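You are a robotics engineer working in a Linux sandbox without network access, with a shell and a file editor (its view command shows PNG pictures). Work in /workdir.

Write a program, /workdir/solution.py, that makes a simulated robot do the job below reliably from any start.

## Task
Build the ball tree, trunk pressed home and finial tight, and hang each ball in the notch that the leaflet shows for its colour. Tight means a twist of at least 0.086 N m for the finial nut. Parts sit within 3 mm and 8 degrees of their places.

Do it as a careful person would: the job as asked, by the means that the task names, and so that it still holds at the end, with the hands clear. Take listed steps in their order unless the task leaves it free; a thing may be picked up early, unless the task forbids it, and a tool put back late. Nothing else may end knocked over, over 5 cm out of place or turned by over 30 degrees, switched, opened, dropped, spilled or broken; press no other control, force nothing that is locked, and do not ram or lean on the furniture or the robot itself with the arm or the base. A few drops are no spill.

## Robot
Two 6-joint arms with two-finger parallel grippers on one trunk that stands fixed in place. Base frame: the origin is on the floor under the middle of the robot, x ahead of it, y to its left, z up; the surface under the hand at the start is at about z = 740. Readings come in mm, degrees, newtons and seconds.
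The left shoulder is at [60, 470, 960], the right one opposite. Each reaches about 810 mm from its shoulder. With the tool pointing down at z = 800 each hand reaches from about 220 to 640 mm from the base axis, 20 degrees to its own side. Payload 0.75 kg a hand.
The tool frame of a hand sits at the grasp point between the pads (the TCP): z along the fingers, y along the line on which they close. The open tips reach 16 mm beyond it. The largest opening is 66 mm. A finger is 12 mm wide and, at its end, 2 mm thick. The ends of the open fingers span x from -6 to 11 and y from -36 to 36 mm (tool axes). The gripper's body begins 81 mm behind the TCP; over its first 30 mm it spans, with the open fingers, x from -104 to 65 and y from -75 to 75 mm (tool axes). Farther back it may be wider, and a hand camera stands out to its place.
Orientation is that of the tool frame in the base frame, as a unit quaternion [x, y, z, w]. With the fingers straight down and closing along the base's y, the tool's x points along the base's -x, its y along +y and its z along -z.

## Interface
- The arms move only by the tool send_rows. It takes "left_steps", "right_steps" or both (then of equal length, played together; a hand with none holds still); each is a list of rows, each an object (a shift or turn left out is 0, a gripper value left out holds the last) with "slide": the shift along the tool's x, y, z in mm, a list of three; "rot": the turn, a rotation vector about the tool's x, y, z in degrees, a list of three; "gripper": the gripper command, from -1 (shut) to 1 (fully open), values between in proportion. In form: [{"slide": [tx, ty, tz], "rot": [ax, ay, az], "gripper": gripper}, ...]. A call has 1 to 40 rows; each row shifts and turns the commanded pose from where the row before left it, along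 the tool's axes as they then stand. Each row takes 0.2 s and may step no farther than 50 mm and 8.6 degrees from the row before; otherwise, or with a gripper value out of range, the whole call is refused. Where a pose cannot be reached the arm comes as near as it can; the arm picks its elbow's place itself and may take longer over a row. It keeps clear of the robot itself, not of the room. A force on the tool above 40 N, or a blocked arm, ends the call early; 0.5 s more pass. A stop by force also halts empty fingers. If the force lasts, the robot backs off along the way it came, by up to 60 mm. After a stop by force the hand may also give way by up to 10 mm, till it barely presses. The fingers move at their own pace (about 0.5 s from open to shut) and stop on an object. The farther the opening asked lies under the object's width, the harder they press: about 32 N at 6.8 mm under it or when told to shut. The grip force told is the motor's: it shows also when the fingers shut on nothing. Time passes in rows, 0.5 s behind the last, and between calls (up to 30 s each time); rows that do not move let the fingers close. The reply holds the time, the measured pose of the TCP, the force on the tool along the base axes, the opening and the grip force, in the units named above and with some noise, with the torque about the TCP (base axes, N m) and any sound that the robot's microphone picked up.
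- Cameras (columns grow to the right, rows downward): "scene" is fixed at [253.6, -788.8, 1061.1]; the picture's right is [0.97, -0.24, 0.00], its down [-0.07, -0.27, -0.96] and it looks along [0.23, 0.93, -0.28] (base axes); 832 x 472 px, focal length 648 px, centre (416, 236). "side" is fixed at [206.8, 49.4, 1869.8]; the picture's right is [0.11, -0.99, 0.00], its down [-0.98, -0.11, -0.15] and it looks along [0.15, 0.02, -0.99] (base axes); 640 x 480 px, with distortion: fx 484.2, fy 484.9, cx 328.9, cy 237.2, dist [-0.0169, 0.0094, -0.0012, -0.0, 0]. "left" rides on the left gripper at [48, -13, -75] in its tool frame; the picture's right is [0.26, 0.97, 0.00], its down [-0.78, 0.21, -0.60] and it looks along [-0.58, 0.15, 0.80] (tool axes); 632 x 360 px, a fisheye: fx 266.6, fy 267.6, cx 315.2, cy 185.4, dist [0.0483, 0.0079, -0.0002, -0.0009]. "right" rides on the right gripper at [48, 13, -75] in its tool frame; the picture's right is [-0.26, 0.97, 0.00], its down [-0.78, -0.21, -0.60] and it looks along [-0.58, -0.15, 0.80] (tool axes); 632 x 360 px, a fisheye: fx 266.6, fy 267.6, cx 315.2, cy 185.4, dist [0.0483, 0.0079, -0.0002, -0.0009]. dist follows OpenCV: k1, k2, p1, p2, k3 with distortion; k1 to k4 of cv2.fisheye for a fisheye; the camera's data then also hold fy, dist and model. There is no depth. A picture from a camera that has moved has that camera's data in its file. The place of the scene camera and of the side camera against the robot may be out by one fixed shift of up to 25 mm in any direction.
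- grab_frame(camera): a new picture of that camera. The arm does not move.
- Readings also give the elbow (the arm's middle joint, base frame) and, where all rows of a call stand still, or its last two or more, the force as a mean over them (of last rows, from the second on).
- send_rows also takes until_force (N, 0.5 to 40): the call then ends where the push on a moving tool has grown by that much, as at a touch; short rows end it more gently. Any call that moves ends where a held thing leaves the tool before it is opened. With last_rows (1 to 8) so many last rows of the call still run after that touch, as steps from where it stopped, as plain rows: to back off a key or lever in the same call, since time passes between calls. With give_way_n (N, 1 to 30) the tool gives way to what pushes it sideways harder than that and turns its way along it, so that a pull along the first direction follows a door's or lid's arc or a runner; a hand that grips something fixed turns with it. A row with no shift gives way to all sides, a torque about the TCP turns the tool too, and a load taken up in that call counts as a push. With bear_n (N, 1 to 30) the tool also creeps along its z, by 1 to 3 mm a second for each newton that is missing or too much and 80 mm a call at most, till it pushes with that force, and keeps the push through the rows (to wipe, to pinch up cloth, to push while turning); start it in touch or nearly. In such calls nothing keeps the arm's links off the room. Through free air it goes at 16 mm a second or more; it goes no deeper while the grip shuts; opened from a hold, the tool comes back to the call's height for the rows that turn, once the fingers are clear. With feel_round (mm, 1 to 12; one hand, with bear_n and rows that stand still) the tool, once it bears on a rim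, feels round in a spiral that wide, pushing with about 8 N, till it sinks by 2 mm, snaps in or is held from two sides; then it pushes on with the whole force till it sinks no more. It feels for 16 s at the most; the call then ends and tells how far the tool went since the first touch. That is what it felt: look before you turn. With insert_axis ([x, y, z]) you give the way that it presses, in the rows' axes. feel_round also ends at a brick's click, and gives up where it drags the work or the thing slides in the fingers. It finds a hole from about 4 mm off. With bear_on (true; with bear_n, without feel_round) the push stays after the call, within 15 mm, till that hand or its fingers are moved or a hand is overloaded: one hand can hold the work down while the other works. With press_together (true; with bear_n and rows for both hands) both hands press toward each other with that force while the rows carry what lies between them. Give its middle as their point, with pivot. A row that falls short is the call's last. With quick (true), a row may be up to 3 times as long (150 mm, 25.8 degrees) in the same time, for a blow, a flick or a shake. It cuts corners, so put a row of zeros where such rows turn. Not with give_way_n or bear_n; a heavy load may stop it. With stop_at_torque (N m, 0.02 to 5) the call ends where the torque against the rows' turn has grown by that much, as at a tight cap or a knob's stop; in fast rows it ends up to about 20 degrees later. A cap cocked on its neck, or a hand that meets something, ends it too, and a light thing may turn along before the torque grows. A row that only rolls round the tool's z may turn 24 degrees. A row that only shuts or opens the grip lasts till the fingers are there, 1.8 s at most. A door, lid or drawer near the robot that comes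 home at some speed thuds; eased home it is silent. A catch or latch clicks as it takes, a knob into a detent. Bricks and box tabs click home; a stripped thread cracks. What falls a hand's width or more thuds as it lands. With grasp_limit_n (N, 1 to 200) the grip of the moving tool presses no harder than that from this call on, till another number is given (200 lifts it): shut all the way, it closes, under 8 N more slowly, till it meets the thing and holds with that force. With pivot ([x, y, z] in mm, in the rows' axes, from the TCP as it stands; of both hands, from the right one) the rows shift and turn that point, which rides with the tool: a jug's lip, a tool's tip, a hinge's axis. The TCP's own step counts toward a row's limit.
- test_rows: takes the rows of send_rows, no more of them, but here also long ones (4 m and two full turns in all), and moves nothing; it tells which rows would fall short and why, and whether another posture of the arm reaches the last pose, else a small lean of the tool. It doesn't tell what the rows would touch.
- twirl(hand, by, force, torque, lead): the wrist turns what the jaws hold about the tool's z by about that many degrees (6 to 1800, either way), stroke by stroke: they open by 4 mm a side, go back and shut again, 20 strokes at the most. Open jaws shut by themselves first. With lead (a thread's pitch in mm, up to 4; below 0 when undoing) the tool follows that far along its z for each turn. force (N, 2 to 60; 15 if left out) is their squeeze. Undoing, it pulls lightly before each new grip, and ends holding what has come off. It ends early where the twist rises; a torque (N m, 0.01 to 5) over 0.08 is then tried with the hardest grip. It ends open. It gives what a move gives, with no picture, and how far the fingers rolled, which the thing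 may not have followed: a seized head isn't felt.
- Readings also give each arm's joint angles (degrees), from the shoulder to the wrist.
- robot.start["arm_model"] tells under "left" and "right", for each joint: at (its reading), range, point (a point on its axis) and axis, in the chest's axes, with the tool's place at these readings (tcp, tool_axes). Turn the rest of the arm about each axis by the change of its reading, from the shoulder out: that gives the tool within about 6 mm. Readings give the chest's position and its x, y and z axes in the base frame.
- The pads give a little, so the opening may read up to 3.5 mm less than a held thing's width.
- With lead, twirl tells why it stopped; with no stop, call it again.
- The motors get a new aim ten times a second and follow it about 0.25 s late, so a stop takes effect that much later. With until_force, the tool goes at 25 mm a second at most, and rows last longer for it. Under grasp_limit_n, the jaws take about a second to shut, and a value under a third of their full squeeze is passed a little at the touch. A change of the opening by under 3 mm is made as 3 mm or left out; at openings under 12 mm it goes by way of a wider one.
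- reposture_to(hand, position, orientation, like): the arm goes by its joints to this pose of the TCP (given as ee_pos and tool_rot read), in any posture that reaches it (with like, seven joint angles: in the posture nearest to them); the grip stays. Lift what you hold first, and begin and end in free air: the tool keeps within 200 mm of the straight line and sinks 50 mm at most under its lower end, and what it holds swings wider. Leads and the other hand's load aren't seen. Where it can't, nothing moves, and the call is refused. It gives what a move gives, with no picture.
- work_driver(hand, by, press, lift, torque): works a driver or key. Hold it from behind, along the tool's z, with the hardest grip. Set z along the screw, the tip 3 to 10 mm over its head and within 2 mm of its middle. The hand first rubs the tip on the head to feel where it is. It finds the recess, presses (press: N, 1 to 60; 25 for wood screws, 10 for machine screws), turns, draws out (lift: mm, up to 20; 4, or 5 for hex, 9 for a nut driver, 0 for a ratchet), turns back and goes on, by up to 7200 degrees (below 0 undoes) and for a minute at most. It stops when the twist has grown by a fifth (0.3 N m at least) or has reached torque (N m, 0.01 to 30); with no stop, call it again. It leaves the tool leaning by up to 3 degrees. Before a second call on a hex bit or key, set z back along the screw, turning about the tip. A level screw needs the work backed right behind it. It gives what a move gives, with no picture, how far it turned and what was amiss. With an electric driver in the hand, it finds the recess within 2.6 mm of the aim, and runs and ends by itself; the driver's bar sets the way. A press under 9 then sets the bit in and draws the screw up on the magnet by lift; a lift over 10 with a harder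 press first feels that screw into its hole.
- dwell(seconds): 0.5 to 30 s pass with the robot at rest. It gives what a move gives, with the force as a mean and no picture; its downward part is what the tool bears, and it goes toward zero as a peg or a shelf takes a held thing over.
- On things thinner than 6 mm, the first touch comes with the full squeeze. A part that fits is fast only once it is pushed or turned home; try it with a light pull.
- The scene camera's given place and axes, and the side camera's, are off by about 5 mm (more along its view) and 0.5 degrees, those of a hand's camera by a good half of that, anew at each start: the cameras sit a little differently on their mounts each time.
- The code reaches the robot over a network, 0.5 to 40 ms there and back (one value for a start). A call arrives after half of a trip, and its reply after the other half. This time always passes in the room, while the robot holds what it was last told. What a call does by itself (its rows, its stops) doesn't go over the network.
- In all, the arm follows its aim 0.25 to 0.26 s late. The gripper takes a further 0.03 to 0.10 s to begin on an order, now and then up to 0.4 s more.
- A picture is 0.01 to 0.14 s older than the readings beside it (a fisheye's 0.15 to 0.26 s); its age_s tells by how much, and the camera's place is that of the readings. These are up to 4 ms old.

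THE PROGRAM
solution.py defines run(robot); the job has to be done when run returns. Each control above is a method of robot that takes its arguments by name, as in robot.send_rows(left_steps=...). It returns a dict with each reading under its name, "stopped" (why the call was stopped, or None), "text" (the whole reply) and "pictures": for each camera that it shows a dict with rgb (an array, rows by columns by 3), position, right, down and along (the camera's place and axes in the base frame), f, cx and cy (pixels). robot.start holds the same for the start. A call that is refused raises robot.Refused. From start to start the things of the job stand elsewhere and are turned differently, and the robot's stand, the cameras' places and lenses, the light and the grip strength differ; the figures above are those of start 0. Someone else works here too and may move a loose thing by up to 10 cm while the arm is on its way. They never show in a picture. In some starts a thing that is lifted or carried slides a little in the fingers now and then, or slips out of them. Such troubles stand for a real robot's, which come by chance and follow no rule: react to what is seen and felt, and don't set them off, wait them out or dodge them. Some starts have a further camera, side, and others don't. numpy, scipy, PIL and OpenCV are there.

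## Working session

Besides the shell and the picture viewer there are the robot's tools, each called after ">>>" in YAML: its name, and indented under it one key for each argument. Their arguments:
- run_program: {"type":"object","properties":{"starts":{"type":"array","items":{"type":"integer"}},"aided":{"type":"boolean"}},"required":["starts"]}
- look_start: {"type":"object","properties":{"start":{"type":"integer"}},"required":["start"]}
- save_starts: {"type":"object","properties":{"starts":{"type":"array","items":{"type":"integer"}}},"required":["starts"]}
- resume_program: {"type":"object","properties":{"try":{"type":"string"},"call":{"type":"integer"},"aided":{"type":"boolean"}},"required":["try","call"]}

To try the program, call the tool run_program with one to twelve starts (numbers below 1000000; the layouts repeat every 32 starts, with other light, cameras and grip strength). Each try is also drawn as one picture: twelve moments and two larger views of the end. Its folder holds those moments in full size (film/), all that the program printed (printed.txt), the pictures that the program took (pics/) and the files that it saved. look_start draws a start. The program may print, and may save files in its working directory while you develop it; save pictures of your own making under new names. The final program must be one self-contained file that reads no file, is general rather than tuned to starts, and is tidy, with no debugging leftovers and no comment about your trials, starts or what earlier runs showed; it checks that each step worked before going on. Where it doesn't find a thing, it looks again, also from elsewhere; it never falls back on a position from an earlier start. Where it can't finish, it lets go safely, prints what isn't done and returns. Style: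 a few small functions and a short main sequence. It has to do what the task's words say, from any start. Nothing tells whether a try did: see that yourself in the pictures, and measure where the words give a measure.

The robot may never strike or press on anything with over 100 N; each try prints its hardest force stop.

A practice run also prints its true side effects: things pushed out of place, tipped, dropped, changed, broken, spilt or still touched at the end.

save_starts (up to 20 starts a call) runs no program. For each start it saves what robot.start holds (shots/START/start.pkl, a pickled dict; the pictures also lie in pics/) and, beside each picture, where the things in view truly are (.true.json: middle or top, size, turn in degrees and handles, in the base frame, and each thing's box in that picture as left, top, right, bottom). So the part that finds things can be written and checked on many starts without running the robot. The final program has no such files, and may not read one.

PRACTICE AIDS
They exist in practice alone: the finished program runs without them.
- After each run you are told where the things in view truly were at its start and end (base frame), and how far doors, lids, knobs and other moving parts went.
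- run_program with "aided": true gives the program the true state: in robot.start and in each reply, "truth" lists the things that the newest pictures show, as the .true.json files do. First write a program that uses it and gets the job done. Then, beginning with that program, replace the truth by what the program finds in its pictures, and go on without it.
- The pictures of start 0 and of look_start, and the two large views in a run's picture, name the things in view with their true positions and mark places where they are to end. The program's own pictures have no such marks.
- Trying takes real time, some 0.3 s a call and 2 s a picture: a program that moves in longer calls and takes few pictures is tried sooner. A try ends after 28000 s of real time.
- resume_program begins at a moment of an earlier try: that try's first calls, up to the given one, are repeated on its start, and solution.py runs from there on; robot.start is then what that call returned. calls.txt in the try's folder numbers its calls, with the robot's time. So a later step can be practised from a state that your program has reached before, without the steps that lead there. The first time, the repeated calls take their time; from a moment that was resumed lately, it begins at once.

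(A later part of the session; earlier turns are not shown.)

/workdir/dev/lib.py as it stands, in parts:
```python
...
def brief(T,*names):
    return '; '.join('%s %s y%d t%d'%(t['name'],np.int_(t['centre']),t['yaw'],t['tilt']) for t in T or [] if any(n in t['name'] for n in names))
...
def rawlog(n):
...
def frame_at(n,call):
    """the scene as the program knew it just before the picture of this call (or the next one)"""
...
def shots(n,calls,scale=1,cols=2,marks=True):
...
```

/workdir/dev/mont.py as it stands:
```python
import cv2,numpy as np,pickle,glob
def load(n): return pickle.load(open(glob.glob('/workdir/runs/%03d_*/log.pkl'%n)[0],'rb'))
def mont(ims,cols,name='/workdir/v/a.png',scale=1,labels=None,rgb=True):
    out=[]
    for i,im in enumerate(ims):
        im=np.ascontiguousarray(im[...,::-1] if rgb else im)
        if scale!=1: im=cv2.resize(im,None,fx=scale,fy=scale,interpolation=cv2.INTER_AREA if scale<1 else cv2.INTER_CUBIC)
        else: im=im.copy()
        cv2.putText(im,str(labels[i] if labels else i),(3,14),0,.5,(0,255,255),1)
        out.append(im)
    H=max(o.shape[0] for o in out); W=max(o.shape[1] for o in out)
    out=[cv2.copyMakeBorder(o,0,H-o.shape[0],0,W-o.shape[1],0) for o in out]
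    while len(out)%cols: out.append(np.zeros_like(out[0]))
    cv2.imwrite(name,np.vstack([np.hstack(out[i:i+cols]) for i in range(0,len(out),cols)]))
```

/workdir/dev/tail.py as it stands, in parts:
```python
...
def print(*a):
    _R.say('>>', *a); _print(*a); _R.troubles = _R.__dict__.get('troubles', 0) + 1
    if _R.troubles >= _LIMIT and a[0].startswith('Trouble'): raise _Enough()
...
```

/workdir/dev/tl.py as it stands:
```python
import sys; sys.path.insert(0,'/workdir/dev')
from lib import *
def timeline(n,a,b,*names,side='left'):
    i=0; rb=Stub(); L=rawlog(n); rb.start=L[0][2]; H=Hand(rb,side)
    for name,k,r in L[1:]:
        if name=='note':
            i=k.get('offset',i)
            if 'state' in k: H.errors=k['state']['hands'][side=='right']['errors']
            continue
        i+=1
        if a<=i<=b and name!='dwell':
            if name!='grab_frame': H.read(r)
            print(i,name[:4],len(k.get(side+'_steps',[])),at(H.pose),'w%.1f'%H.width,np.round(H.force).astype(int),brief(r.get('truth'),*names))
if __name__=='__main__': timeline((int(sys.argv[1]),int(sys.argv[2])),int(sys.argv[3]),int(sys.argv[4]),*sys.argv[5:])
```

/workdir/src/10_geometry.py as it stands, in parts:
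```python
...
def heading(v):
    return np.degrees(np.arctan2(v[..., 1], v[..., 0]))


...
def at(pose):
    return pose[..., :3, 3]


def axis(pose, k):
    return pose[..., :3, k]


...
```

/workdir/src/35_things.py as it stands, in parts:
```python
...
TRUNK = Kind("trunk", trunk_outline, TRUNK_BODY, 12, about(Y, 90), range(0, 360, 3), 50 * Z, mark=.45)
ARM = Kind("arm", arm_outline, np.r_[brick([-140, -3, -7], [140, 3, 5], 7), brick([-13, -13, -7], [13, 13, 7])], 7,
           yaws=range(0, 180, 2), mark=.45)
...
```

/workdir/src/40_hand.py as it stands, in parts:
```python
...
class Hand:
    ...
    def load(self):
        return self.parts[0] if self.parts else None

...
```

View /workdir/v/a.png

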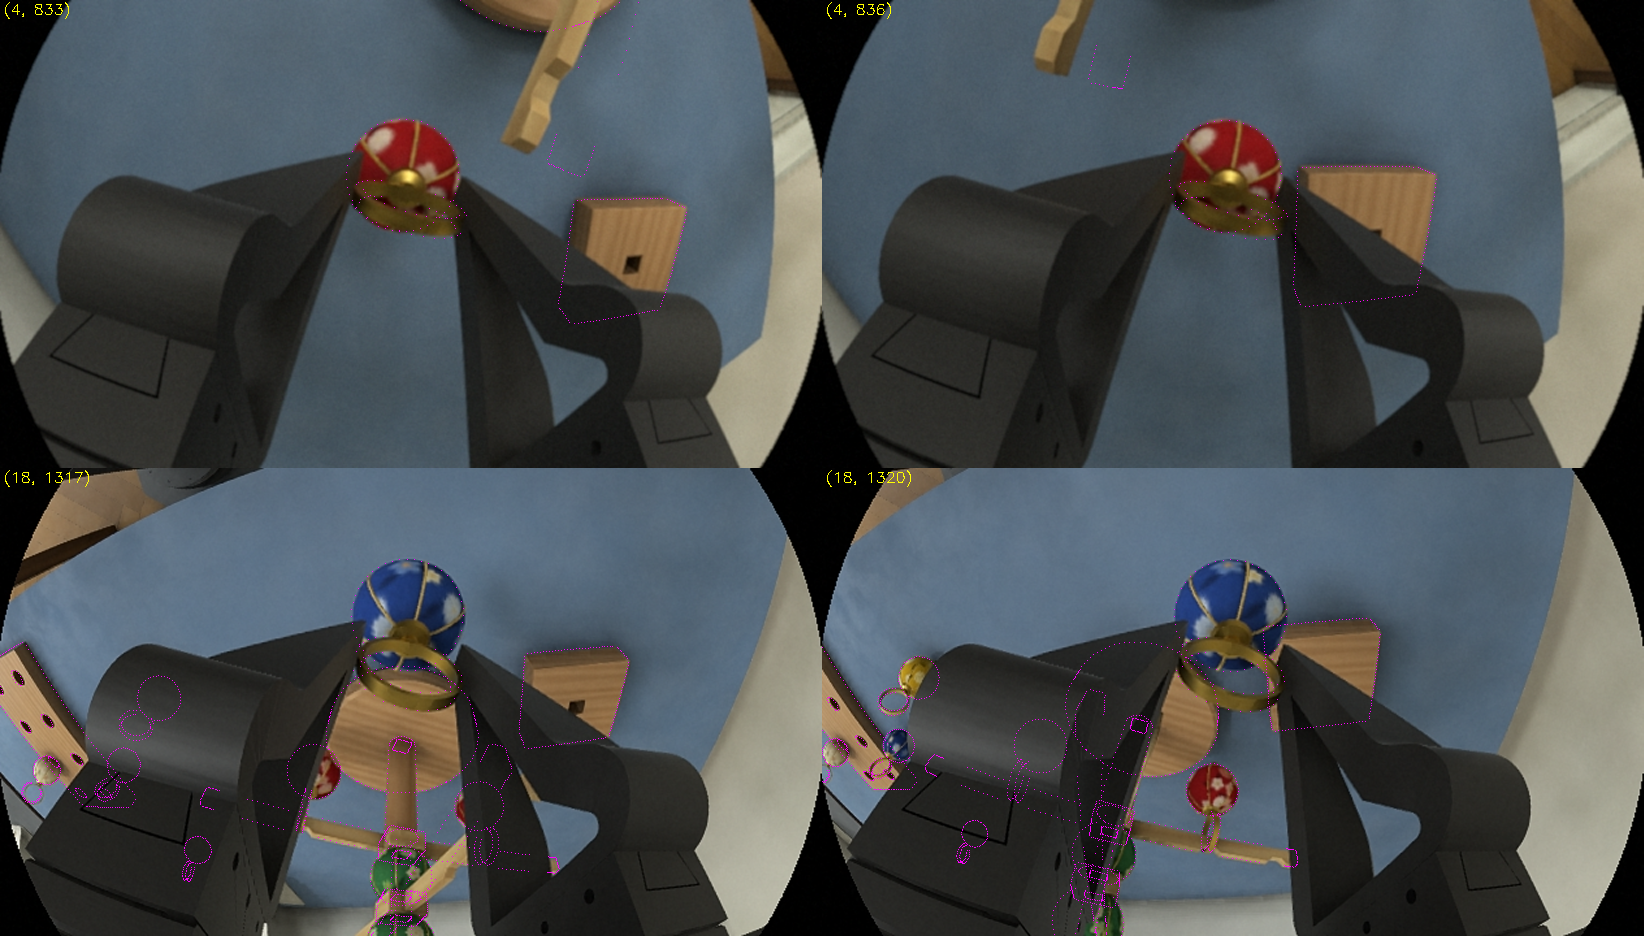

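```bash
cd /workdir; cat src/20_camera.py; sed -n 130,160p src/30_outlines.py; python3 dev/tl.py 32 18 1321 1352 "blue ball" "tree base" | cut -c1-190 | awk 'NR%2==1'; cd dev; python3 -c "
from tl import *
timeline((32,9),1163,1176,'blue ball',side='right')" | cut -c1-190
```

```text
# ---------------------------------------------------------------- pictures

CHANNELS = np.array([[1 / 3, 1 / 3, 1 / 3], [1, 0, -1], [-.5, 1, -.5]], np.float32)


def sample(image, uv, outside=0):
    flat = uv.reshape(-1, 2).astype(np.float32)
    padded = np.concatenate([flat, np.zeros((256 - len(flat) % 256, 2), np.float32)]).reshape(-1, 256, 2)
    found = cv2.remap(image, padded, None, cv2.INTER_LINEAR, borderMode=cv2.BORDER_CONSTANT, borderValue=outside)
    return found.reshape(padded.size // 2, -1)[:len(flat)].reshape(uv.shape[:-1] + image.shape[2:])


class View:
    """A picture from a hand's fisheye camera, with the joint readings at which it was taken."""

    def __init__(self, picture, hand):
        self.focal = np.array([picture["f"], picture["fy"]])
        self.centre = np.array([picture["cx"], picture["cy"]])
        self.bend = np.r_[np.array(picture["dist"])[::-1], 1]
        u, _, v = np.linalg.svd(np.array([picture["right"], picture["down"], picture["along"]]).T)
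        camera = shift(np.array(picture["position"]) - SHOULDER[hand.side])
        camera[:3, :3] = u @ v
        self.hand, self.q = hand, backward(camera @ inverse(hand.lens))
        self.place()
        self.rgb = cv2.GaussianBlur(picture["rgb"].astype(np.float32), (0, 0), .6)
        self.channels = self.rgb @ CHANNELS.T
        self.tones = np.log(self.rgb + 5) @ CHANNELS[[1, 2, 0]].T

    @cached_property
    def hidden(self):
        """A mask of what is large, dark and grey: the fingers and the robot's trunk."""
        warm, green, light = np.moveaxis(cv2.GaussianBlur(self.tones, (0, 0), 1) - self.hand.table_tones, 2, 0)
        dark = ((light < -.4) & (abs(warm - .33) < .22) & (abs(green) < .1) | (light < -1.7)).astype(np.uint8)
        _, label, stats, _ = cv2.connectedComponentsWithStats(cv2.morphologyEx(dark, cv2.MORPH_OPEN, np.ones((3, 3))))
        return cv2.dilate(((stats[label, 4] > 1500) & (label > 0)).astype(np.float32), np.ones((5, 5)))

    @cached_property
    def colours(self):
        """A mask for each colour. Tones (log warmth, green and light) count from the table's, to undo any cast."""
        warm, green, light = np.moveaxis(self.tones - self.hand.table_tones, 2, 0)
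        masks = {"table": (abs(warm) < .17) & (abs(green) < .045),
                 "wood": (abs(warm - .93) < .24) & (abs(green - .05) < .07) & (light > -.7),
                 "green": (green > .13 + .15 * warm ** 2) & (light < .15),
                 "brass": np.clip((green - .035) / .1, 0, 1) * (warm > .55),
                 "red": (green < -.08) & (warm > .6),
                 "blue": (warm < -.2) | (warm < .4) & (green < -.055),
                 "yellow": (warm > 1.25) & (green > .24),
                 "cream": (abs(warm - .62) < .15) & (abs(green - .06) < .06) & (light > -.15)}
        return {name: mask.astype(np.float32) for name, mask in masks.items()}

    def place(self):
        self.tool = self.hand.true_pose(self.q)
        self.camera = self.tool @ self.hand.true_lens()
        self.eye = at(self.camera)

    def project(self, points):
        local = (points - self.eye) @ self.camera[:3, :3]
        r = norm(local[..., :2]) + 1e-9
        t = np.minimum(np.arctan2(r, local[..., 2]), 1.6)
        return local[..., :2] * (t * np.polyval(self.bend, t * t) / r)[..., None] * self.focal + self.centre


def ring_outline(eye):
    """Origin: the middle of the ring, whose axis is x. The ball lies along -z."""
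    out = np.roll(spokes(32), 1, axis=1)
    out = out[out[:, 2] > -.9]
    tangent, rows = np.cross(X, out), []
    across = unit(np.cross(tangent, out * RING - eye))
    for way in (across, -across):
        radius = np.where((way * out).sum(1) > 0, RING, RING_BORE)
        rows.append(outline(out * radius[:, None] + X * 2.2 * np.sign(way[:, :1]), tangent, way, BRASS))
    rows = np.concatenate(rows)
    return rows[~behind_sphere(rows[:, :3], -Z * RING_UP, BALL + 1, eye)]


def ball_outline(eye):
    return np.concatenate([ring_outline(eye), sphere(-Z * RING_UP, BALL, eye)])


def fingertips_outline(_):
    """Origin: the TCP of the open hand."""
    rows = []
    for side in (-1, 1):
        a, b, c, d = np.array([[-1.55, 33, 17.4], [8.9, 33, 17.4], [-12.1, 35.7, -14.6], [15, 48.1, -14.6]]) * [1, side, 1]
        rows += [segment(a, c, Y * side + .3 * X, HOLE, 2.4), segment(b, d, -Y * side - X, HOLE, 2.6),
                 segment(a, b, -Z, HOLE, 1.3)]
    return np.concatenate(rows)
1321 send 3 [337.  546.3 925.2] w29.5 [ 5  2 -1] tree base [479 475 754] y-118 t0; blue ball [336 544 894] y-26 t0; blue ball [464 132 782] y-22 t0
1323 send 3 [341.  544.  921.2] w29.5 [-4  0 -1] tree base [479 475 754] y-118 t0; blue ball [340 542 890] y-26 t0; blue ball [464 132 782] y-22 t0
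1325 send 2 [348.6 541.  921.4] w29.5 [-7  1  1] tree base [479 475 754] y-118 t0; blue ball [347 539 890] y-25 t0; blue ball [464 132 782] y-22 t0
1327 send 2 [352.2 542.7 922.2] w29.5 [-10   4   1] tree base [480 475 754] y-119 t0; blue ball [351 541 891] y-24 t1; blue ball [464 132 782] y-22 t0
1329 send 2 [356.6 536.2 921.3] w29.5 [-10   4   4] tree base [486 470 754] y-118 t0; blue ball [355 535 890] y-25 t1; blue ball [464 132 782] y-22 t0
1331 send 2 [365.  529.1 922.7] w29.5 [-10   4   2] tree base [494 464 755] y-118 t0; blue ball [363 528 892] y-25 t1; blue ball [464 132 782] y-22 t0
1333 send 2 [376.1 525.8 921.5] w29.5 [-11   5   4] tree base [504 459 754] y-119 t0; blue ball [375 524 890] y-24 t1; blue ball [464 132 782] y-22 t0
1335 send 2 [386.1 519.2 922. ] w29.5 [-10   5   2] tree base [514 452 754] y-119 t0; blue ball [385 518 891] y-25 t1; blue ball [464 132 782] y-22 t0
1337 send 2 [398.6 514.3 922.3] w29.5 [-10   4   2] tree base [525 445 754] y-120 t0; blue ball [397 513 891] y-25 t1; blue ball [464 132 782] y-22 t0
1339 send 2 [409.8 514.8 922.8] w29.5 [-14   5   4] tree base [532 444 755] y-121 t1; blue ball [408 514 892] y-24 t1; blue ball [464 132 782] y-22 t0
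1341 send 2 [418.5 506.9 922.3] w29.5 [-12   6   3] tree base [542 436 755] y-121 t1; blue ball [417 506 891] y-24 t1; blue ball [464 132 782] y-22 t0
1343 send 2 [417.2 507.4 917.8] w29.5 [-6  7  8] tree base [543 435 754] y-121 t0; blue ball [416 507 886] y-24 t1; blue ball [464 132 782] y-22 t0
1345 send 1 [417.6 507.5 916.5] w29.5 [-9  6 10] tree base [543 435 754] y-121 t0; blue ball [417 507 885] y-24 t1; blue ball [464 132 782] y-22 t0
1347 send 1 [418.3 508.4 913.9] w29.5 [-13   7  16] tree base [543 435 754] y-121 t0; blue ball [417 508 883] y-24 t2; blue ball [464 132 782] y-22 t0
1349 send 1 [418.7 508.8 913.4] w29.5 [-11   8  16] tree base [543 435 754] y-121 t0; blue ball [418 508 882] y-24 t2; blue ball [464 132 782] y-22 t0
1351 send 3 [418.  511.3 915. ] w34.5 [0 0 2] tree base [543 435 754] y-121 t0; blue ball [418 511 782] y-25 t0; blue ball [464 132 782] y-22 t0
1164 grab 0 [ 360.5 -295.5  997.9] w66.0 [ 0 -1  0] blue ball [ 211 -327  764] y-77 t77; blue ball [375 301 879] y-70 t1
1165 send 2 [ 260.9 -298.3  818.9] w58.0 [0 1 2] blue ball [ 211 -327  764] y-77 t77; blue ball [375 301 879] y-70 t1
1166 send 3 [ 256.3 -301.3  811.7] w58.0 [1 0 2] blue ball [ 211 -327  764] y-77 t77; blue ball [375 301 879] y-70 t1
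1167 send 3 [ 251.4 -303.5  803.8] w58.0 [0 1 2] blue ball [ 211 -327  764] y-77 t77; blue ball [375 301 879] y-70 t1
1168 send 3 [ 247.2 -305.3  795.3] w58.0 [1 0 2] blue ball [ 211 -327  764] y-77 t77; blue ball [375 301 879] y-70 t1
1169 send 3 [ 242.4 -308.2  788.3] w58.0 [1 1 2] blue ball [ 211 -327  764] y-77 t77; blue ball [375 301 879] y-70 t1
1170 send 3 [ 239.  -310.4  780.1] w58.0 [0 0 2] blue ball [ 211 -327  764] y-77 t77; blue ball [375 301 879] y-70 t1
1171 send 1 [ 237.5 -309.4  778.9] w58.0 [1 0 2] blue ball [ 211 -327  764] y-77 t77; blue ball [375 301 879] y-70 t1
1172 send 2 [ 238.1 -309.4  780. ] w58.0 [-3 -2  3] blue ball [ 211 -327  764] y-77 t77; blue ball [375 301 879] y-70 t1
1173 send 3 [ 239.4 -308.7  781.4] w30.1 [1 3 8] blue ball [ 212 -327  764] y-83 t75; blue ball [375 301 879] y-70 t1
1174 send 3 [ 239.9 -309.   780.8] w44.2 [-2 -1  2] blue ball [ 210 -328  763] y-74 t80; blue ball [375 301 879] y-70 t1
1175 send 6 [ 262.  -299.   821.1] w44.2 [ 1  0 -3] blue ball [ 210 -328  763] y-74 t80; blue ball [375 301 879] y-70 t1
1176 send 27 [ 276.4 -271.8  848.7] w66.0 [0 0 1] blue ball [ 210 -328  763] y-74 t80; blue ball [375 301 879] y-70 t1
```

```bash
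cd /workdir; awk -F'[][ ]' '$2>=1130 && $2<=1182' runs/032_start9/out.txt | cut -c1-160; python3 - <<'E'
import sys; sys.path.insert(0,'dev')
from lib import *
i=0; last=None
for name,k,r in rawlog((32,9))[1:]:
    if name=='note': continue
    i+=1
    T=[t for t in r.get('truth') or [] if 'blue' in t['name'] and t['centre'][1]<-200]
    s=brief(T,'blue')
    if s and s!=last and i<1200: print(i,s); last=s
shots(32,[(9,1157),(9,1161),(9,1164),(9,1181)],1.3,2)
E
```

```text
[1141 1656s]    creep [ 1.4  0.3 -0.8] n16 [-3.6  3.4 -0.4] 
[1144 1659s]    creep [-1.7  0.2  0. ] n3 [-4.2  0.1 -0.6] 
[1154 1674s]    locate base 0.59 [407.  235.6 768.8] x11 z(128>0)
[1154 1674s]    sight base 0.56/0.7 0.81/0.8 [0. 0. 0.] 0.0deg 
[1154 1674s]    found base [-0.4 -0.6 -0. ] 0.5deg true-4+1-2 y25 t0
[1154 1674s]    entry 0.63 [1.1 2.2 2.5]
[1154 1674s]   examined blue ball true-3+1-1 y-70 t1
[1154 1674s] BRING blue ball cpu130
[1161 1692s]    locate blue ball 0.80 [ 256.2 -280.9  767.1] x-123 z(57>103)
[1161 1692s]   examined blue ball true-31-24-9 y-77 t77
[1161 1692s]  PICK blue ball right SPHERE_GRIPS cost215 lean32>61 to board [ 403.4 -189.4  817.9] x89 z(92>14)
[1164 1700s]    sight blue ball 0.49/1.0 0.48/1.0 [-0.3  0.3 -1.4] 1.7deg 
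[1170 1706s]    creep [ 0.8 -0.6  0.4] n5 [-0.1 -0.3  2.1] 
[1173 1710s] >> Trouble: the fingers missed the blue ball.
[1181 1727s]    locate blue ball 0.41 [ 187.1 -345.7  765.6] x-64 z(-145>82)
[1181 1727s] >> Trouble: the blue ball is not where it was.
[1182 1728s] LOOK AGAIN
1 blue ball [ 248 -299  782] y-104 t0
949 blue ball [ 211 -327  764] y-77 t77
1173 blue ball [ 212 -327  764] y-83 t75
1174 blue ball [ 210 -328  763] y-74 t80
```

View /workdir/v/a.png

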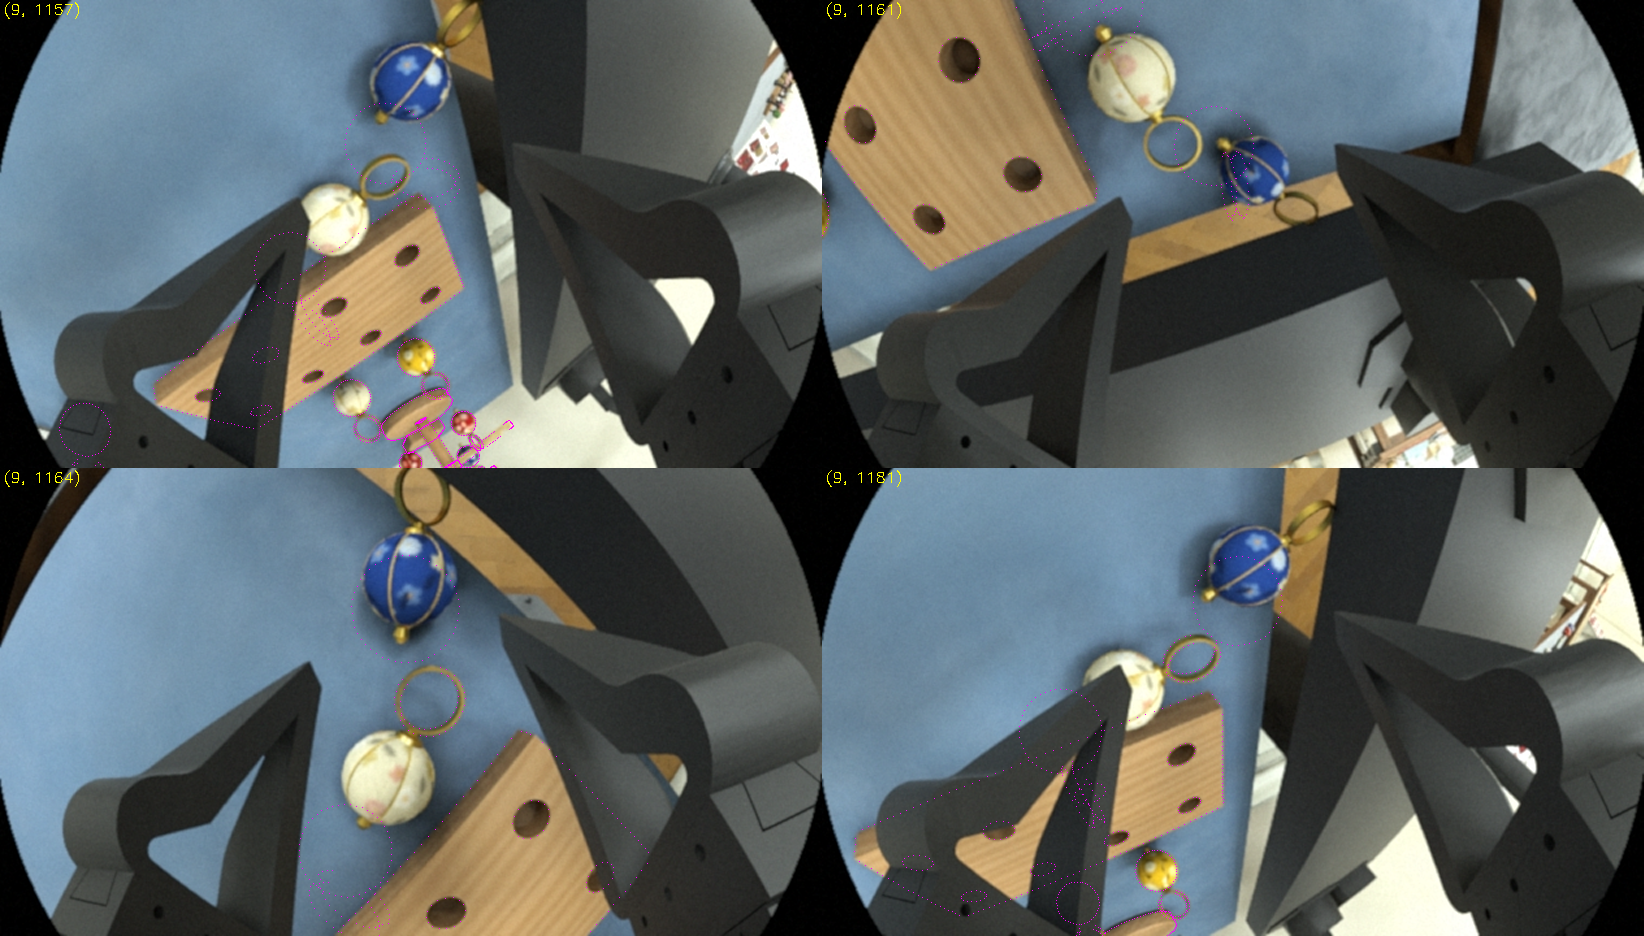

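```bash
cd /workdir; python3 - <<'E'
import sys; sys.path.insert(0,'dev')
from lib import *
i=0; last=None
for name,k,r in rawlog((32,9))[1:]:
    if name=='note': continue
    i+=1
    T=[t for t in r.get('truth') or [] if ('ball' in t['name']) and t['centre'][1]<-200 and t['centre'][0]<420]
    s=brief(T,'ball')
    if name=='grab_frame' and s and (i<200 or 800<i<1000): print(i,k['camera'],s); last=s
E
grep -n "PICK\|PUT" runs/032_start9/out.txt | cut -c1-150
```

```text
7 left red ball [ 358 -244  761] y-113 t92; cream ball [ 332 -265  782] y-175 t2; blue ball [ 248 -299  782] y-104 t0
10 left red ball [ 358 -244  761] y-113 t92; cream ball [ 332 -265  782] y-175 t2; blue ball [ 248 -299  782] y-104 t0
13 left red ball [ 358 -244  761] y-113 t92; cream ball [ 332 -265  782] y-175 t2; blue ball [ 248 -299  782] y-104 t0
16 left red ball [ 358 -244  761] y-113 t92; cream ball [ 332 -265  782] y-175 t2; blue ball [ 248 -299  782] y-104 t0
19 left red ball [ 358 -244  761] y-113 t92; cream ball [ 332 -265  782] y-175 t2; blue ball [ 248 -299  782] y-104 t0
22 left red ball [ 358 -244  761] y-113 t92; cream ball [ 332 -265  782] y-175 t2; blue ball [ 248 -299  782] y-104 t0
25 left red ball [ 358 -244  761] y-113 t92; cream ball [ 332 -265  782] y-175 t2; blue ball [ 248 -299  782] y-104 t0
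28 left red ball [ 358 -244  761] y-113 t92; cream ball [ 332 -265  782] y-175 t2; blue ball [ 248 -299  782] y-104 t0
31 left red ball [ 358 -244  761] y-113 t92; cream ball [ 332 -265  782] y-175 t2; blue ball [ 248 -299  782] y-104 t0
34 left red ball [ 358 -244  761] y-113 t92; cream ball [ 332 -265  782] y-175 t2; blue ball [ 248 -299  782] y-104 t0
37 left red ball [ 358 -244  761] y-113 t92; cream ball [ 332 -265  782] y-175 t2; blue ball [ 248 -299  782] y-104 t0
40 left red ball [ 358 -244  761] y-113 t92; cream ball [ 332 -265  782] y-175 t2; blue ball [ 248 -299  782] y-104 t0
43 left red ball [ 358 -244  761] y-113 t92; cream ball [ 332 -265  782] y-175 t2; blue ball [ 248 -299  782] y-104 t0
47 right red ball [ 358 -244  761] y-113 t92; cream ball [ 332 -265  782] y-175 t2; blue ball [ 248 -299  782] y-104 t0
50 right red ball [ 358 -244  761] y-113 t92; cream ball [ 332 -265  782] y-175 t2; blue ball [ 248 -299  782] y-104 t0
53 right red ball [ 358 -244  761] y-113 t92; cream ball [ 332 -265  782] y-175 t2; blue ball [ 248 -299  782] y-104 t0
56 right red ball [ 358 -244  761] y-113 t92; cream ball [ 332 -265  782] y-175 t2; blue ball [ 248 -299  782] y-104 t0
59 right red ball [ 358 -244  761] y-113 t92; cream ball [ 332 -265  782] y-175 t2; blue ball [ 248 -299  782] y-104 t0
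62 right red ball [ 358 -244  761] y-113 t92; cream ball [ 332 -265  782] y-175 t2; blue ball [ 248 -299  782] y-104 t0
65 right red ball [ 358 -244  761] y-113 t92; cream ball [ 332 -265  782] y-175 t2; blue ball [ 248 -299  782] y-104 t0
68 right red ball [ 358 -244  761] y-113 t92; cream ball [ 332 -265  782] y-175 t2; blue ball [ 248 -299  782] y-104 t0
71 right red ball [ 358 -244  761] y-113 t92; cream ball [ 332 -265  782] y-175 t2; blue ball [ 248 -299  782] y-104 t0
74 right red ball [ 358 -244  761] y-113 t92; cream ball [ 332 -265  782] y-175 t2; blue ball [ 248 -299  782] y-104 t0
77 right red ball [ 358 -244  761] y-113 t92; cream ball [ 332 -265  782] y-175 t2; blue ball [ 248 -299  782] y-104 t0
81 left red ball [ 358 -244  761] y-113 t92; cream ball [ 332 -265  782] y-175 t2; blue ball [ 248 -299  782] y-104 t0
84 left red ball [ 358 -244  761] y-113 t92; cream ball [ 332 -265  782] y-175 t2; blue ball [ 248 -299  782] y-104 t0
87 left red ball [ 358 -244  761] y-113 t92; cream ball [ 332 -265  782] y-175 t2; blue ball [ 248 -299  782] y-104 t0
90 left red ball [ 358 -244  761] y-113 t92; cream ball [ 332 -265  782] y-175 t2; blue ball [ 248 -299  782] y-104 t0
94 left red ball [ 358 -244  761] y-113 t92; cream ball [ 332 -265  782] y-175 t2; blue ball [ 248 -299  782] y-104 t0
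104 left red ball [ 358 -244  761] y-113 t92; cream ball [ 332 -265  782] y-175 t2; blue ball [ 248 -299  782] y-104 t0
108 left red ball [ 358 -244  761] y-113 t92; cream ball [ 332 -265  782] y-175 t2; blue ball [ 248 -299  782] y-104 t0
133 left red ball [ 358 -244  761] y-113 t92; cream ball [ 332 -265  782] y-175 t2; blue ball [ 248 -299  782] y-104 t0
136 left red ball [ 358 -244  761] y-113 t92; cream ball [ 332 -265  782] y-175 t2; blue ball [ 248 -299  782] y-104 t0
139 left red ball [ 358 -244  761] y-113 t92; cream ball [ 332 -265  782] y-175 t2; blue ball [ 248 -299  782] y-104 t0
163 left red ball [ 358 -244  761] y-113 t92; cream ball [ 332 -265  782] y-175 t2; blue ball [ 248 -299  782] y-104 t0
166 left red ball [ 358 -244  761] y-113 t92; cream ball [ 332 -265  782] y-175 t2; blue ball [ 248 -299  782] y-104 t0
169 left red ball [ 358 -244  761] y-113 t92; cream ball [ 332 -265  782] y-175 t2; blue ball [ 248 -299  782] y-104 t0
183 left red ball [ 358 -244  761] y-113 t92; cream ball [ 332 -265  782] y-175 t2; blue ball [ 248 -299  782] y-104 t0
186 left red ball [ 358 -244  761] y-113 t92; cream ball [ 332 -265  782] y-175 t2; blue ball [ 248 -299  782] y-104 t0
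815 left red ball [ 358 -244  761] y-113 t92; cream ball [ 332 -265  782] y-175 t2; blue ball [ 248 -299  782] y-104 t0
818 left red ball [ 358 -244  761] y-113 t92; cream ball [ 332 -265  782] y-175 t2; blue ball [ 248 -299  782] y-104 t0
822 right red ball [ 358 -244  761] y-113 t92; cream ball [ 332 -265  782] y-175 t2; blue ball [ 248 -299  782] y-104 t0
825 right red ball [ 358 -244  761] y-113 t92; cream ball [ 332 -265  782] y-175 t2; blue ball [ 248 -299  782] y-104 t0
828 right red ball [ 358 -244  761] y-113 t92; cream ball [ 332 -265  782] y-175 t2; blue ball [ 248 -299  782] y-104 t0
843 right red ball [ 358 -244  761] y-113 t92; cream ball [ 332 -265  782] y-175 t2; blue ball [ 248 -299  782] y-104 t0
846 right red ball [ 358 -244  761] y-113 t92; cream ball [ 332 -265  782] y-175 t2; blue ball [ 248 -299  782] y-104 t0
867 left red ball [ 358 -244  761] y-113 t92; cream ball [ 332 -265  782] y-175 t2; blue ball [ 248 -299  782] y-104 t0
870 left red ball [ 358 -244  761] y-113 t92; cream ball [ 332 -265  782] y-175 t2; blue ball [ 248 -299  782] y-104 t0
873 left red ball [ 358 -244  761] y-113 t92; cream ball [ 332 -265  782] y-175 t2; blue ball [ 248 -299  782] y-104 t0
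887 left red ball [ 358 -244  761] y-113 t92; cream ball [ 332 -265  782] y-175 t2; blue ball [ 248 -299  782] y-104 t0
891 left red ball [ 358 -244  761] y-113 t92; cream ball [ 332 -265  782] y-175 t2; blue ball [ 248 -299  782] y-104 t0
920 left red ball [ 358 -244  761] y-113 t92; cream ball [ 332 -265  782] y-175 t2; blue ball [ 248 -299  782] y-104 t0
923 left red ball [ 358 -244  761] y-113 t92; cream ball [ 332 -265  782] y-175 t2; blue ball [ 248 -299  782] y-104 t0
927 right red ball [ 358 -244  761] y-113 t92; cream ball [ 332 -265  782] y-175 t2; blue ball [ 248 -299  782] y-104 t0
930 right red ball [ 358 -244  761] y-113 t92; cream ball [ 332 -265  782] y-175 t2; blue ball [ 248 -299  782] y-104 t0
933 right red ball [ 358 -244  761] y-113 t92; cream ball [ 332 -265  782] y-175 t2; blue ball [ 248 -299  782] y-104 t0
956 right red ball [ 358 -242  794] y-108 t90; cream ball [ 283 -273  763] y-134 t82; blue ball [ 211 -327  764] y-77 t77
959 right cream ball [ 283 -273  763] y-134 t82; blue ball [ 211 -327  764] y-77 t77
984 right cream ball [ 283 -273  763] y-134 t82; blue ball [ 211 -327  764] y-77 t77
987 right cream ball [ 283 -273  763] y-134 t82; blue ball [ 211 -327  764] y-77 t77
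990 right cream ball [ 283 -273  763] y-134 t82; blue ball [ 211 -327  764] y-77 t77
9:[90 204s]  PICK trunk left SHANK_GRIPS cost10 lean1>1 to base [490.7 133.8 769.9] x-155 z(-180>1)
14:[104 228s]  PUT trunk left SHANK_GRIPS cost5 lean1>1 to base [490.7 133.8 769.9] x25 z(-180>1)
35:[166 312s]  PICK base left PRESS_GRIPS cost117 lean1>0 to table [450. 175. 768.] x45 z(0>0)
40:[183 331s]  PUT base left PRESS_GRIPS cost116 lean0>0 to table [450. 175. 768.] x45 z(0>0)
51:[218 376s]  PICK arm left HUB_GRIPS cost9 lean0>1 to base [448.2 175.5 873. ] x-136 z(-172>1)
56:[233 402s]  PUT arm left HUB_GRIPS cost8 lean1>1 to base [448.2 175.5 873. ] x44 z(-172>1)
72:[283 463s]  PICK bead left BEAD_GRIPS cost7 lean1>1 to base [448.1 175.2 895.7] x134 z(-177>1)
77:[296 481s]  PUT bead left BEAD_GRIPS cost8 lean2>1 to base [448.1 175.2 895.7] x-46 z(-177>1)
93:[343 541s]  PICK arm left HUB_GRIPS cost11 lean1>1 to base [447.9 175.5 918.8] x-46 z(-176>1)
98:[356 558s]  PUT arm left HUB_GRIPS cost6 lean2>2 to base [447.9 175.5 918.8] x-46 z(-176>1)
116:[406 628s]  PICK base left SHANK_TOP_GRIPS cost8 lean1>0 to table [405. 235. 768.] x25 z(0>0)
121:[425 652s]  PUT base left SHANK_TOP_GRIPS cost7 lean1>0 to table [405. 235. 768.] x25 z(0>0)
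132:[456 701s]  PICK bead left BEAD_GRIPS cost12 lean7>8 to base [403.3 235.8 941.7] x115 z(-173>1)
137:[470 720s]  PUT bead left BEAD_GRIPS cost9 lean5>7 to base [403.3 235.8 941.7] x-65 z(-173>1)
153:[512 781s]  PICK finial left NUT_GRIPS cost79 lean30>52 to table [510. 550. 754.] x-30 z(-30>16)
158:[525 799s]  PUT finial left NUT_GRIPS cost65 lean28>52 to table [450. 610. 754.] x120 z(120>16)
164:[556 839s]  PICK finial left NUT_TOP_GRIPS cost6 lean0>1 to base [402.7 235.7 976.4] x-87 z(-169>1)
169:[572 857s]  PUT finial left NUT_TOP_GRIPS cost5 lean2>2 to base [402.7 235.7 976.4] x-50 z(-169>1)
200:[825 1193s]  PICK red ball right RING_GRIPS cost57 lean23>21 to table [270.  40. 809.] x150 z(0>0)
205:[843 1218s]  PUT red ball right RING_GRIPS cost47 lean23>21 to table [270.  40. 809.] x135 z(0>0)
211:[870 1261s]  PICK red ball left RING_GRIPS cost21 lean14>16 to arm [341.1 208.9 859.2] x22 z(-175>1)
216:[887 1285s]  PUT red ball left RING_GRIPS cost11 lean14>14 to arm [470.4 262.5 860.8] x-158 z(-175>1)
230:[930 1362s]  PICK red ball right SPHERE_GRIPS cost41 lean5>5 to table [ 424.6 -364.1  760.6] x-142 z(129>91)
235:[956 1394s]  PUT red ball right SPHERE_GRIPS cost24 lean11>13 to table [ 425.8 -318.2  759.9] x-144 z(127>91)
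241:[987 1432s]  PICK red ball right SPHERE_GRIPS cost123 lean38>38 to board [ 260.9 -119.4  814.6] x-92 z(140>15)
246:[1004 1456s]  PUT red ball right SPHERE_GRIPS cost116 lean38>43 to board [ 333.3 -117.5  816.3] x-121 z(111>14)
255:[1035 1499s]  PICK red ball left RING_GRIPS cost34 lean34>22 to arm [340.8 209.2 858.5] x22 z(-176>1)
260:[1052 1525s]  PUT red ball left RING_GRIPS cost23 lean35>21 to arm [340.8 209.2 858.5] x22 z(-176>1)
274:[1095 1595s]  PICK blue ball left RING_GRIPS cost33 lean23>23 to arm [378.3 300.7 906.1] x112 z(180>1)
279:[1114 1619s]  PUT blue ball left RING_GRIPS cost20 lean24>23 to arm [378.3 300.7 906.1] x112 z(180>1)
294:[1161 1692s]  PICK blue ball right SPHERE_GRIPS cost215 lean32>61 to board [ 403.4 -189.4  817.9] x89 z(92>14)
```

```bash
cd /workdir; grep -h ">>" runs/0[23]*/out.txt | sed 's/.*>> //' | sort | uniq -c | sort -rn | head -30; grep -l "slipped" runs/*/out.txt; grep -c thud runs/03*/out.txt; for s in 4 9 18 27; do echo $s CAUGHT $(grep -c CAUGHT runs/032_start$s/out.txt) STUCK $(grep -c STUCK runs/032_start$s/out.txt); done; grep -h "aimed" runs/032_*/out.txt | sed 's/.*aimed//' | tr '\n' ';' | tr -s ' '; ls -la --time-style=full-iso runs/032_*/out.txt runs/032_*/calls.txt | awk '{print $7,$9}'; stat -c '%w' runs/032_*/log.pk
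```

```text
     17 Trouble: the base is not where it was.
      9 Trouble: the bead does not go in.
      7 Trouble: the blue ball is not where it was.
      6 Trouble: the trunk is not where it was.
      6 Trouble: the arm is not where it was.
      5 Trouble: the red ball is not where it was.
      3 Trouble: the trunk is still loose.
      3 Trouble: the trunk does not go in.
      3 Trouble: the left hand finds no free way.
      3 Trouble: the cream ball is not where it was.
      3 Trouble: the arm does not go in.
      2 Trouble: the right hand gets no view of it.
      2 Trouble: the left hand cannot reach there.
      2 Trouble: the fingers missed the blue ball.
      2 The tree is built and all balls hang.
      2 Not done: the base is not where it was.
      1 Trouble: the trunk is stuck.
      1 Trouble: the left hand stopped: stopped in row 9 (left hand): the force on the tool passed its limit at 40 N (the readings are from after the stop); the commanded pose is now the measured one.
      1 Trouble: the left hand stopped: stopped in row 40 (left hand): the held thing left the tool; the commanded pose is now the measured one.
      1 Trouble: the left hand stopped: stopped in row 3 (left hand): the held thing left the tool; the commanded pose is now the measured one.
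      1 Trouble: the fingers missed the red ball.
      1 Not done: the trunk is not where it was.
      1 Not done: the left hand stopped: stopped in row 2 (left hand): it sank and bears again, or is held from two sides; the commanded pose is now the measured one.
      1 Not done: no way to go on was found.
runs/030_start0/out.txt:0
runs/031_start0/out.txt:0
runs/031_start18/out.txt:1
runs/031_start21/out.txt:0
runs/031_start27/out.txt:0
runs/031_start4/out.txt:0
runs/031_start9/out.txt:0
runs/032_start18/out.txt:1
runs/032_start27/out.txt:0
runs/032_start4/out.txt:0
runs/032_start9/out.txt:0
4 CAUGHT 0 STUCK 4
9 CAUGHT 0 STUCK 6
18 CAUGHT 6 STUCK 11
27 CAUGHT 0 STUCK 4
 1.00/96 [-0. -0.1 0.5] yaw0.0; 0.54/110 [-0.1 0. 0.5] yaw-0.2; 0.57/117 [ 0. -0.2 0.4] yaw1.2; 0.65/162 [0. 0.1 0.8] yaw0.9; 0.48/197 [ 0.1 -0.2 0.2] yaw-7.5; 0.47/196 [ 0. -0.2 0.3] yaw-7.6; 0.47/202 [ 0.2 -0.3 0.5] yaw-7.7; 0.46/196 [ 0.1 -0.1 0.4] yaw-7.5; 0.45/192 [-0.1 -0.1 0.5] yaw-7.5; 0.45/193 [-0. -0.3 0.4] yaw-7.6; 0.45/193 [ 0. -0.1 -0. ] yaw-7.7; 0.79/198 [0.1 0.1 0.3] yaw0.1; 0.83/34 [-0. 0. -0.1] yaw0.0; 0.90/45 [ 0. -0. 0.] yaw-0.1; 0.46/9 [-0. 0. 0.] yaw0.0; 0.43/30 [ 0.7 0.5 -0.1] yaw-0.5; 0.65/56 [2. 3.3 0.3] yaw-3.5; 0.61/25 [ 0. 0. -0.] yaw-0.0; 0.76/69 [-0. -0. 0.] yaw0.0; 0.73/24 [ 0.1 -0. -0. ] yaw0.3; 0.30/8 [ 0.1 0.1 -0.1] yaw-0.3; 0.79/61 [ 0. 0. -0.] yaw-0.0; 1.00/48 [ 0.1 0. -0.3] yaw-0.2; 0.54/111 [-0.1 0. 0.4] yaw-0.1; 0.52/102 [0. 0.1 0.3] yaw0.2; 0.63/153 [0. 0.2 0.2] yaw-0.2; 0.58/227 [-0. -0. 0.3] yaw0.2; 0.68/172 [0.3 0.1 0.4] yaw0.5; 0.69/27 [-0. 0. -0.] yaw0.0; 0.55/22 [ 0. -0. 0.] yaw-0.0; 0.47/18 [0.1 0.1 0.1] yaw0.1; 1.00/29 [ 0.1 -0. 0.1] yaw-0.0; 0.31/6 [ 0. -0. -0.] yaw-0.1; 0.86/72 [ 0. -0. -0.] yaw-0.2; 0.76/59 [-0. 0. -0.] yaw-0.0; 0.86/66 [-0. -0. -0.] yaw-0.0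; 1.00/12 [ 0. -0. -0.] yaw-0.2; 0.83/24 [-0. -0. -0.] yaw0.0; 1.00/96 [ 0.1 0.1 -0.2] yaw-0.0; 0.56/115 [ 0. -0. 0.1] yaw0.1; 0.54/111 [ 0. -0. 0.2] yaw-1.5; 0.63/155 [-0.1 -0. 0.4] yaw-2.1; 0.42/180 [ 0. -0.1 0.3] yaw6.9; 0.69/173 [-0. 0. 0.] yaw0.7; 0.03/1 [-0. 0. 0.1] yaw0.1; 1.00/57 [ 0. -0. 0.] yaw0.0; 0.04/1 [ 0. -0.1 -0. ] yaw0.2; 0.83/38 [ 0. -0. 0.] yaw-0.0; 0.02/1 [ 0. -0. 0.] yaw1.5; 0.83/50 [0. 0.1 0. ] yaw-0.1; 0.03/1 [-0. 0. 0.] yaw0.0; 1.00/54 [-0. -0. 0.] yaw-0.0; 0.73/28 [-0. 0. -0.] yaw0.0; 0.99/74 [-0. -0.1 0. ] yaw0.1; 1.00/62 [-0.1 0. 0.1] yaw0.2; 0.97/77 [-0. -0.1 0. ] yaw0.1; 1.00/64 [-0.2 0. 0.1] yaw0.1; 0.98/91 [-0.1 0. -0. ] yaw0.0; 0.95/52 [-0.1 0.1 -0.3] yaw0.1; 0.97/76 [-0.1 -0.1 0. ] yaw0.2; 0.97/33 [-0. 0. -0.1] yaw0.0; 0.97/76 [-0. 0.2 0. ] yaw0.3; 1.00/63 [-0. 0.1 0. ] yaw0.1; 0.97/75 [-0. -0.1 0. ] yaw0.1; 1.00/63 [-0. 0.1 -0.1] yaw0.0; 1.00/48 [-0. -0. 0.1] yaw0.0; 0.67/135 [ 0. -0. 0.3] yaw-0.1; 0.63/130 [-0. -0. 0.3] yaw-0.9; 0.69/166 [-0. 0. 0.6] yaw-0.3; 0.45/172 [-0. 0.1 0.5] yaw0.7; 0.73/181 [-0. -0.1 0.6] yaw0.8; 0.41/8 [-0. 0. 0.] yaw-0.0; 1.00/16 [-0. -0. -0.] yaw0.0; 0.67/13 [-0. -0. 0.] yaw-0.0; 0.84/59 [ 0.3 -0.7 -0.1] yaw0.0;00:00:00.000000000 runs/032_start18/calls.txt
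02:02:27.163360237 runs/032_start18/out.txt
00:00:00.000000000 runs/032_start27/calls.txt
01:47:13.711703276 runs/032_start27/out.txt
00:00:00.000000000 runs/032_start4/calls.txt
02:03:24.603357657 runs/032_start4/out.txt
00:00:00.000000000 runs/032_start9/calls.txt
01:49:54.179394052 runs/032_start9/out.txt
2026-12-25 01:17:30.687481332 +0000
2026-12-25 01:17:32.703481242 +0000
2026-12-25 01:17:32.815481237 +0000
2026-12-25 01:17:32.319481259 +0000
```

```bash
cd /workdir; python3 - <<'E'
import sys; sys.path.insert(0,'dev')
from lib import *
for s in (4,9,18,27):
    calls=[int(l.split()[0][1:]) for l in open('runs/032_start%d/out.txt'%s) if 'aimed' in l]
    for c in calls:
        sc,v=frame_at((32,s),c)
        arms=[t for t in sc.things if t.kind is ARM and isinstance(t.holder,Thing)]
        if not arms: continue
        o=[]
        for a in sorted(arms,key=lambda a:a.local[2,3])+[sc.trunk]:
            T=[t for t in v.truth if ('notched' if a.kind is ARM else 'trunk') in t['name'] and (a.kind is TRUNK or abs(t['centre'][2]-at(a.pose)[2])<10)]
            o.append('%5.1f(%5.1f)'%((heading(axis(a.pose,0))-T[0]['yaw']+45)%90-45,(T[0]['yaw']+45)%90-45) if T else '    -')
        if s in(18,) or c>500 and c<1300: print(s,c,v.hand.load.kind.name[:6],*o)
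E
```

```text
4 582 finial   7.5( 43.0)   0.1(-43.0)   7.4( 43.0)
4 836 red ba   6.6( 40.0)   0.3( 43.0)   5.6( 41.0)
4 976 red ba   4.7( 37.0)   0.0( 40.0)   6.3( 37.0)
4 1019 red ba   4.7( 37.0)   0.0( 40.0)   6.3( 37.0)
4 1160 red ba   5.5( 34.0)  -0.1( 38.0)   6.2( 35.0)
4 1205 red ba   5.5( 34.0)  -0.1( 38.0)   6.2( 35.0)
9 579 finial   0.3( 25.0)  -0.9( 26.0)  -0.7( 26.0)
9 891 red ba  -0.5( 23.0)  -0.7( 23.0)  -1.5( 24.0)
9 1011 red ba  -0.5( 23.0)  -0.7( 23.0)  -1.5( 24.0)
9 1057 red ba  -0.5( 23.0)  -0.7( 23.0)  -1.5( 24.0)
9 1122 blue b  -0.7( 23.0)  -0.9( 23.0)  -1.7( 24.0)
18 311 bead  -0.2(  5.0)  -1.0(  6.0)
18 375 arm  -0.1(  5.0)  -0.9(  6.0)
18 495 bead   0.0(-33.0)   7.3(-35.0)   0.3(-33.0)
18 526 bead   0.1(-33.0)   7.3(-35.0)   0.3(-33.0)
18 555 bead   0.0(-33.0)   7.3(-35.0)   0.3(-33.0)
18 587 bead   0.1(-33.0)   7.3(-35.0)   0.3(-33.0)
18 617 bead   0.0(-33.0)   7.3(-35.0)   0.3(-33.0)
18 648 bead   0.0(-33.0)   7.3(-35.0)   0.3(-33.0)
18 678 bead   0.1(-33.0)   7.3(-35.0)   0.3(-33.0)
18 823 finial  -0.0(-33.0)   7.2(-35.0)   0.2(-33.0)
18 1143 red ba   0.1(-30.0)   8.4(-33.0)   0.4(-30.0)
18 1213 red ba  -0.1(-30.0)   8.1(-33.0)   0.1(-30.0)
18 1259 red ba  -0.1(-30.0)   8.1(-33.0)   0.1(-30.0)
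18 1320 blue b   0.0(-30.0)   8.3(-33.0)   0.3(-30.0)
18 1461 blue b  -1.0(-33.0)   9.1(-38.0)  -0.7(-33.0)
18 1605 blue b  -6.5(-33.0)  -0.7(-37.0)  -6.3(-33.0)
18 1912 cream   -5.5(-33.0)   0.2(-37.0)  -5.2(-33.0)
18 1966 cream   -0.9(-33.0)   2.1(-37.0)  -3.3(-33.0)
18 2018 yellow  -1.1(-33.0)   1.9(-37.0)  -3.5(-33.0)
18 2076 yellow  -1.3(-33.0)  -0.8(-37.0)  -3.8(-33.0)
27 643 finial   0.0( 44.0)  -0.3( 44.0)  -0.1( 44.0)
27 911 red ba  -0.6( 43.0)   0.1( 42.0)  -0.7( 43.0)
27 979 red ba  -0.7( 43.0)  -0.2( 42.0)  -0.9( 43.0)
27 1045 blue b  -0.4( 43.0)   0.1( 42.0)  -0.6( 43.0)
27 1106 blue b  -0.4( 43.0)   0.1( 42.0)  -0.6( 43.0)
27 1150 blue b  -0.4( 43.0)   0.1( 42.0)  -0.6( 43.0)
27 1213 cream   -1.0( 43.0)  -0.0( 42.0)  -1.2( 43.0)
27 1266 cream   -0.9( 43.0)   0.3( 42.0)  -1.0( 43.0)
```

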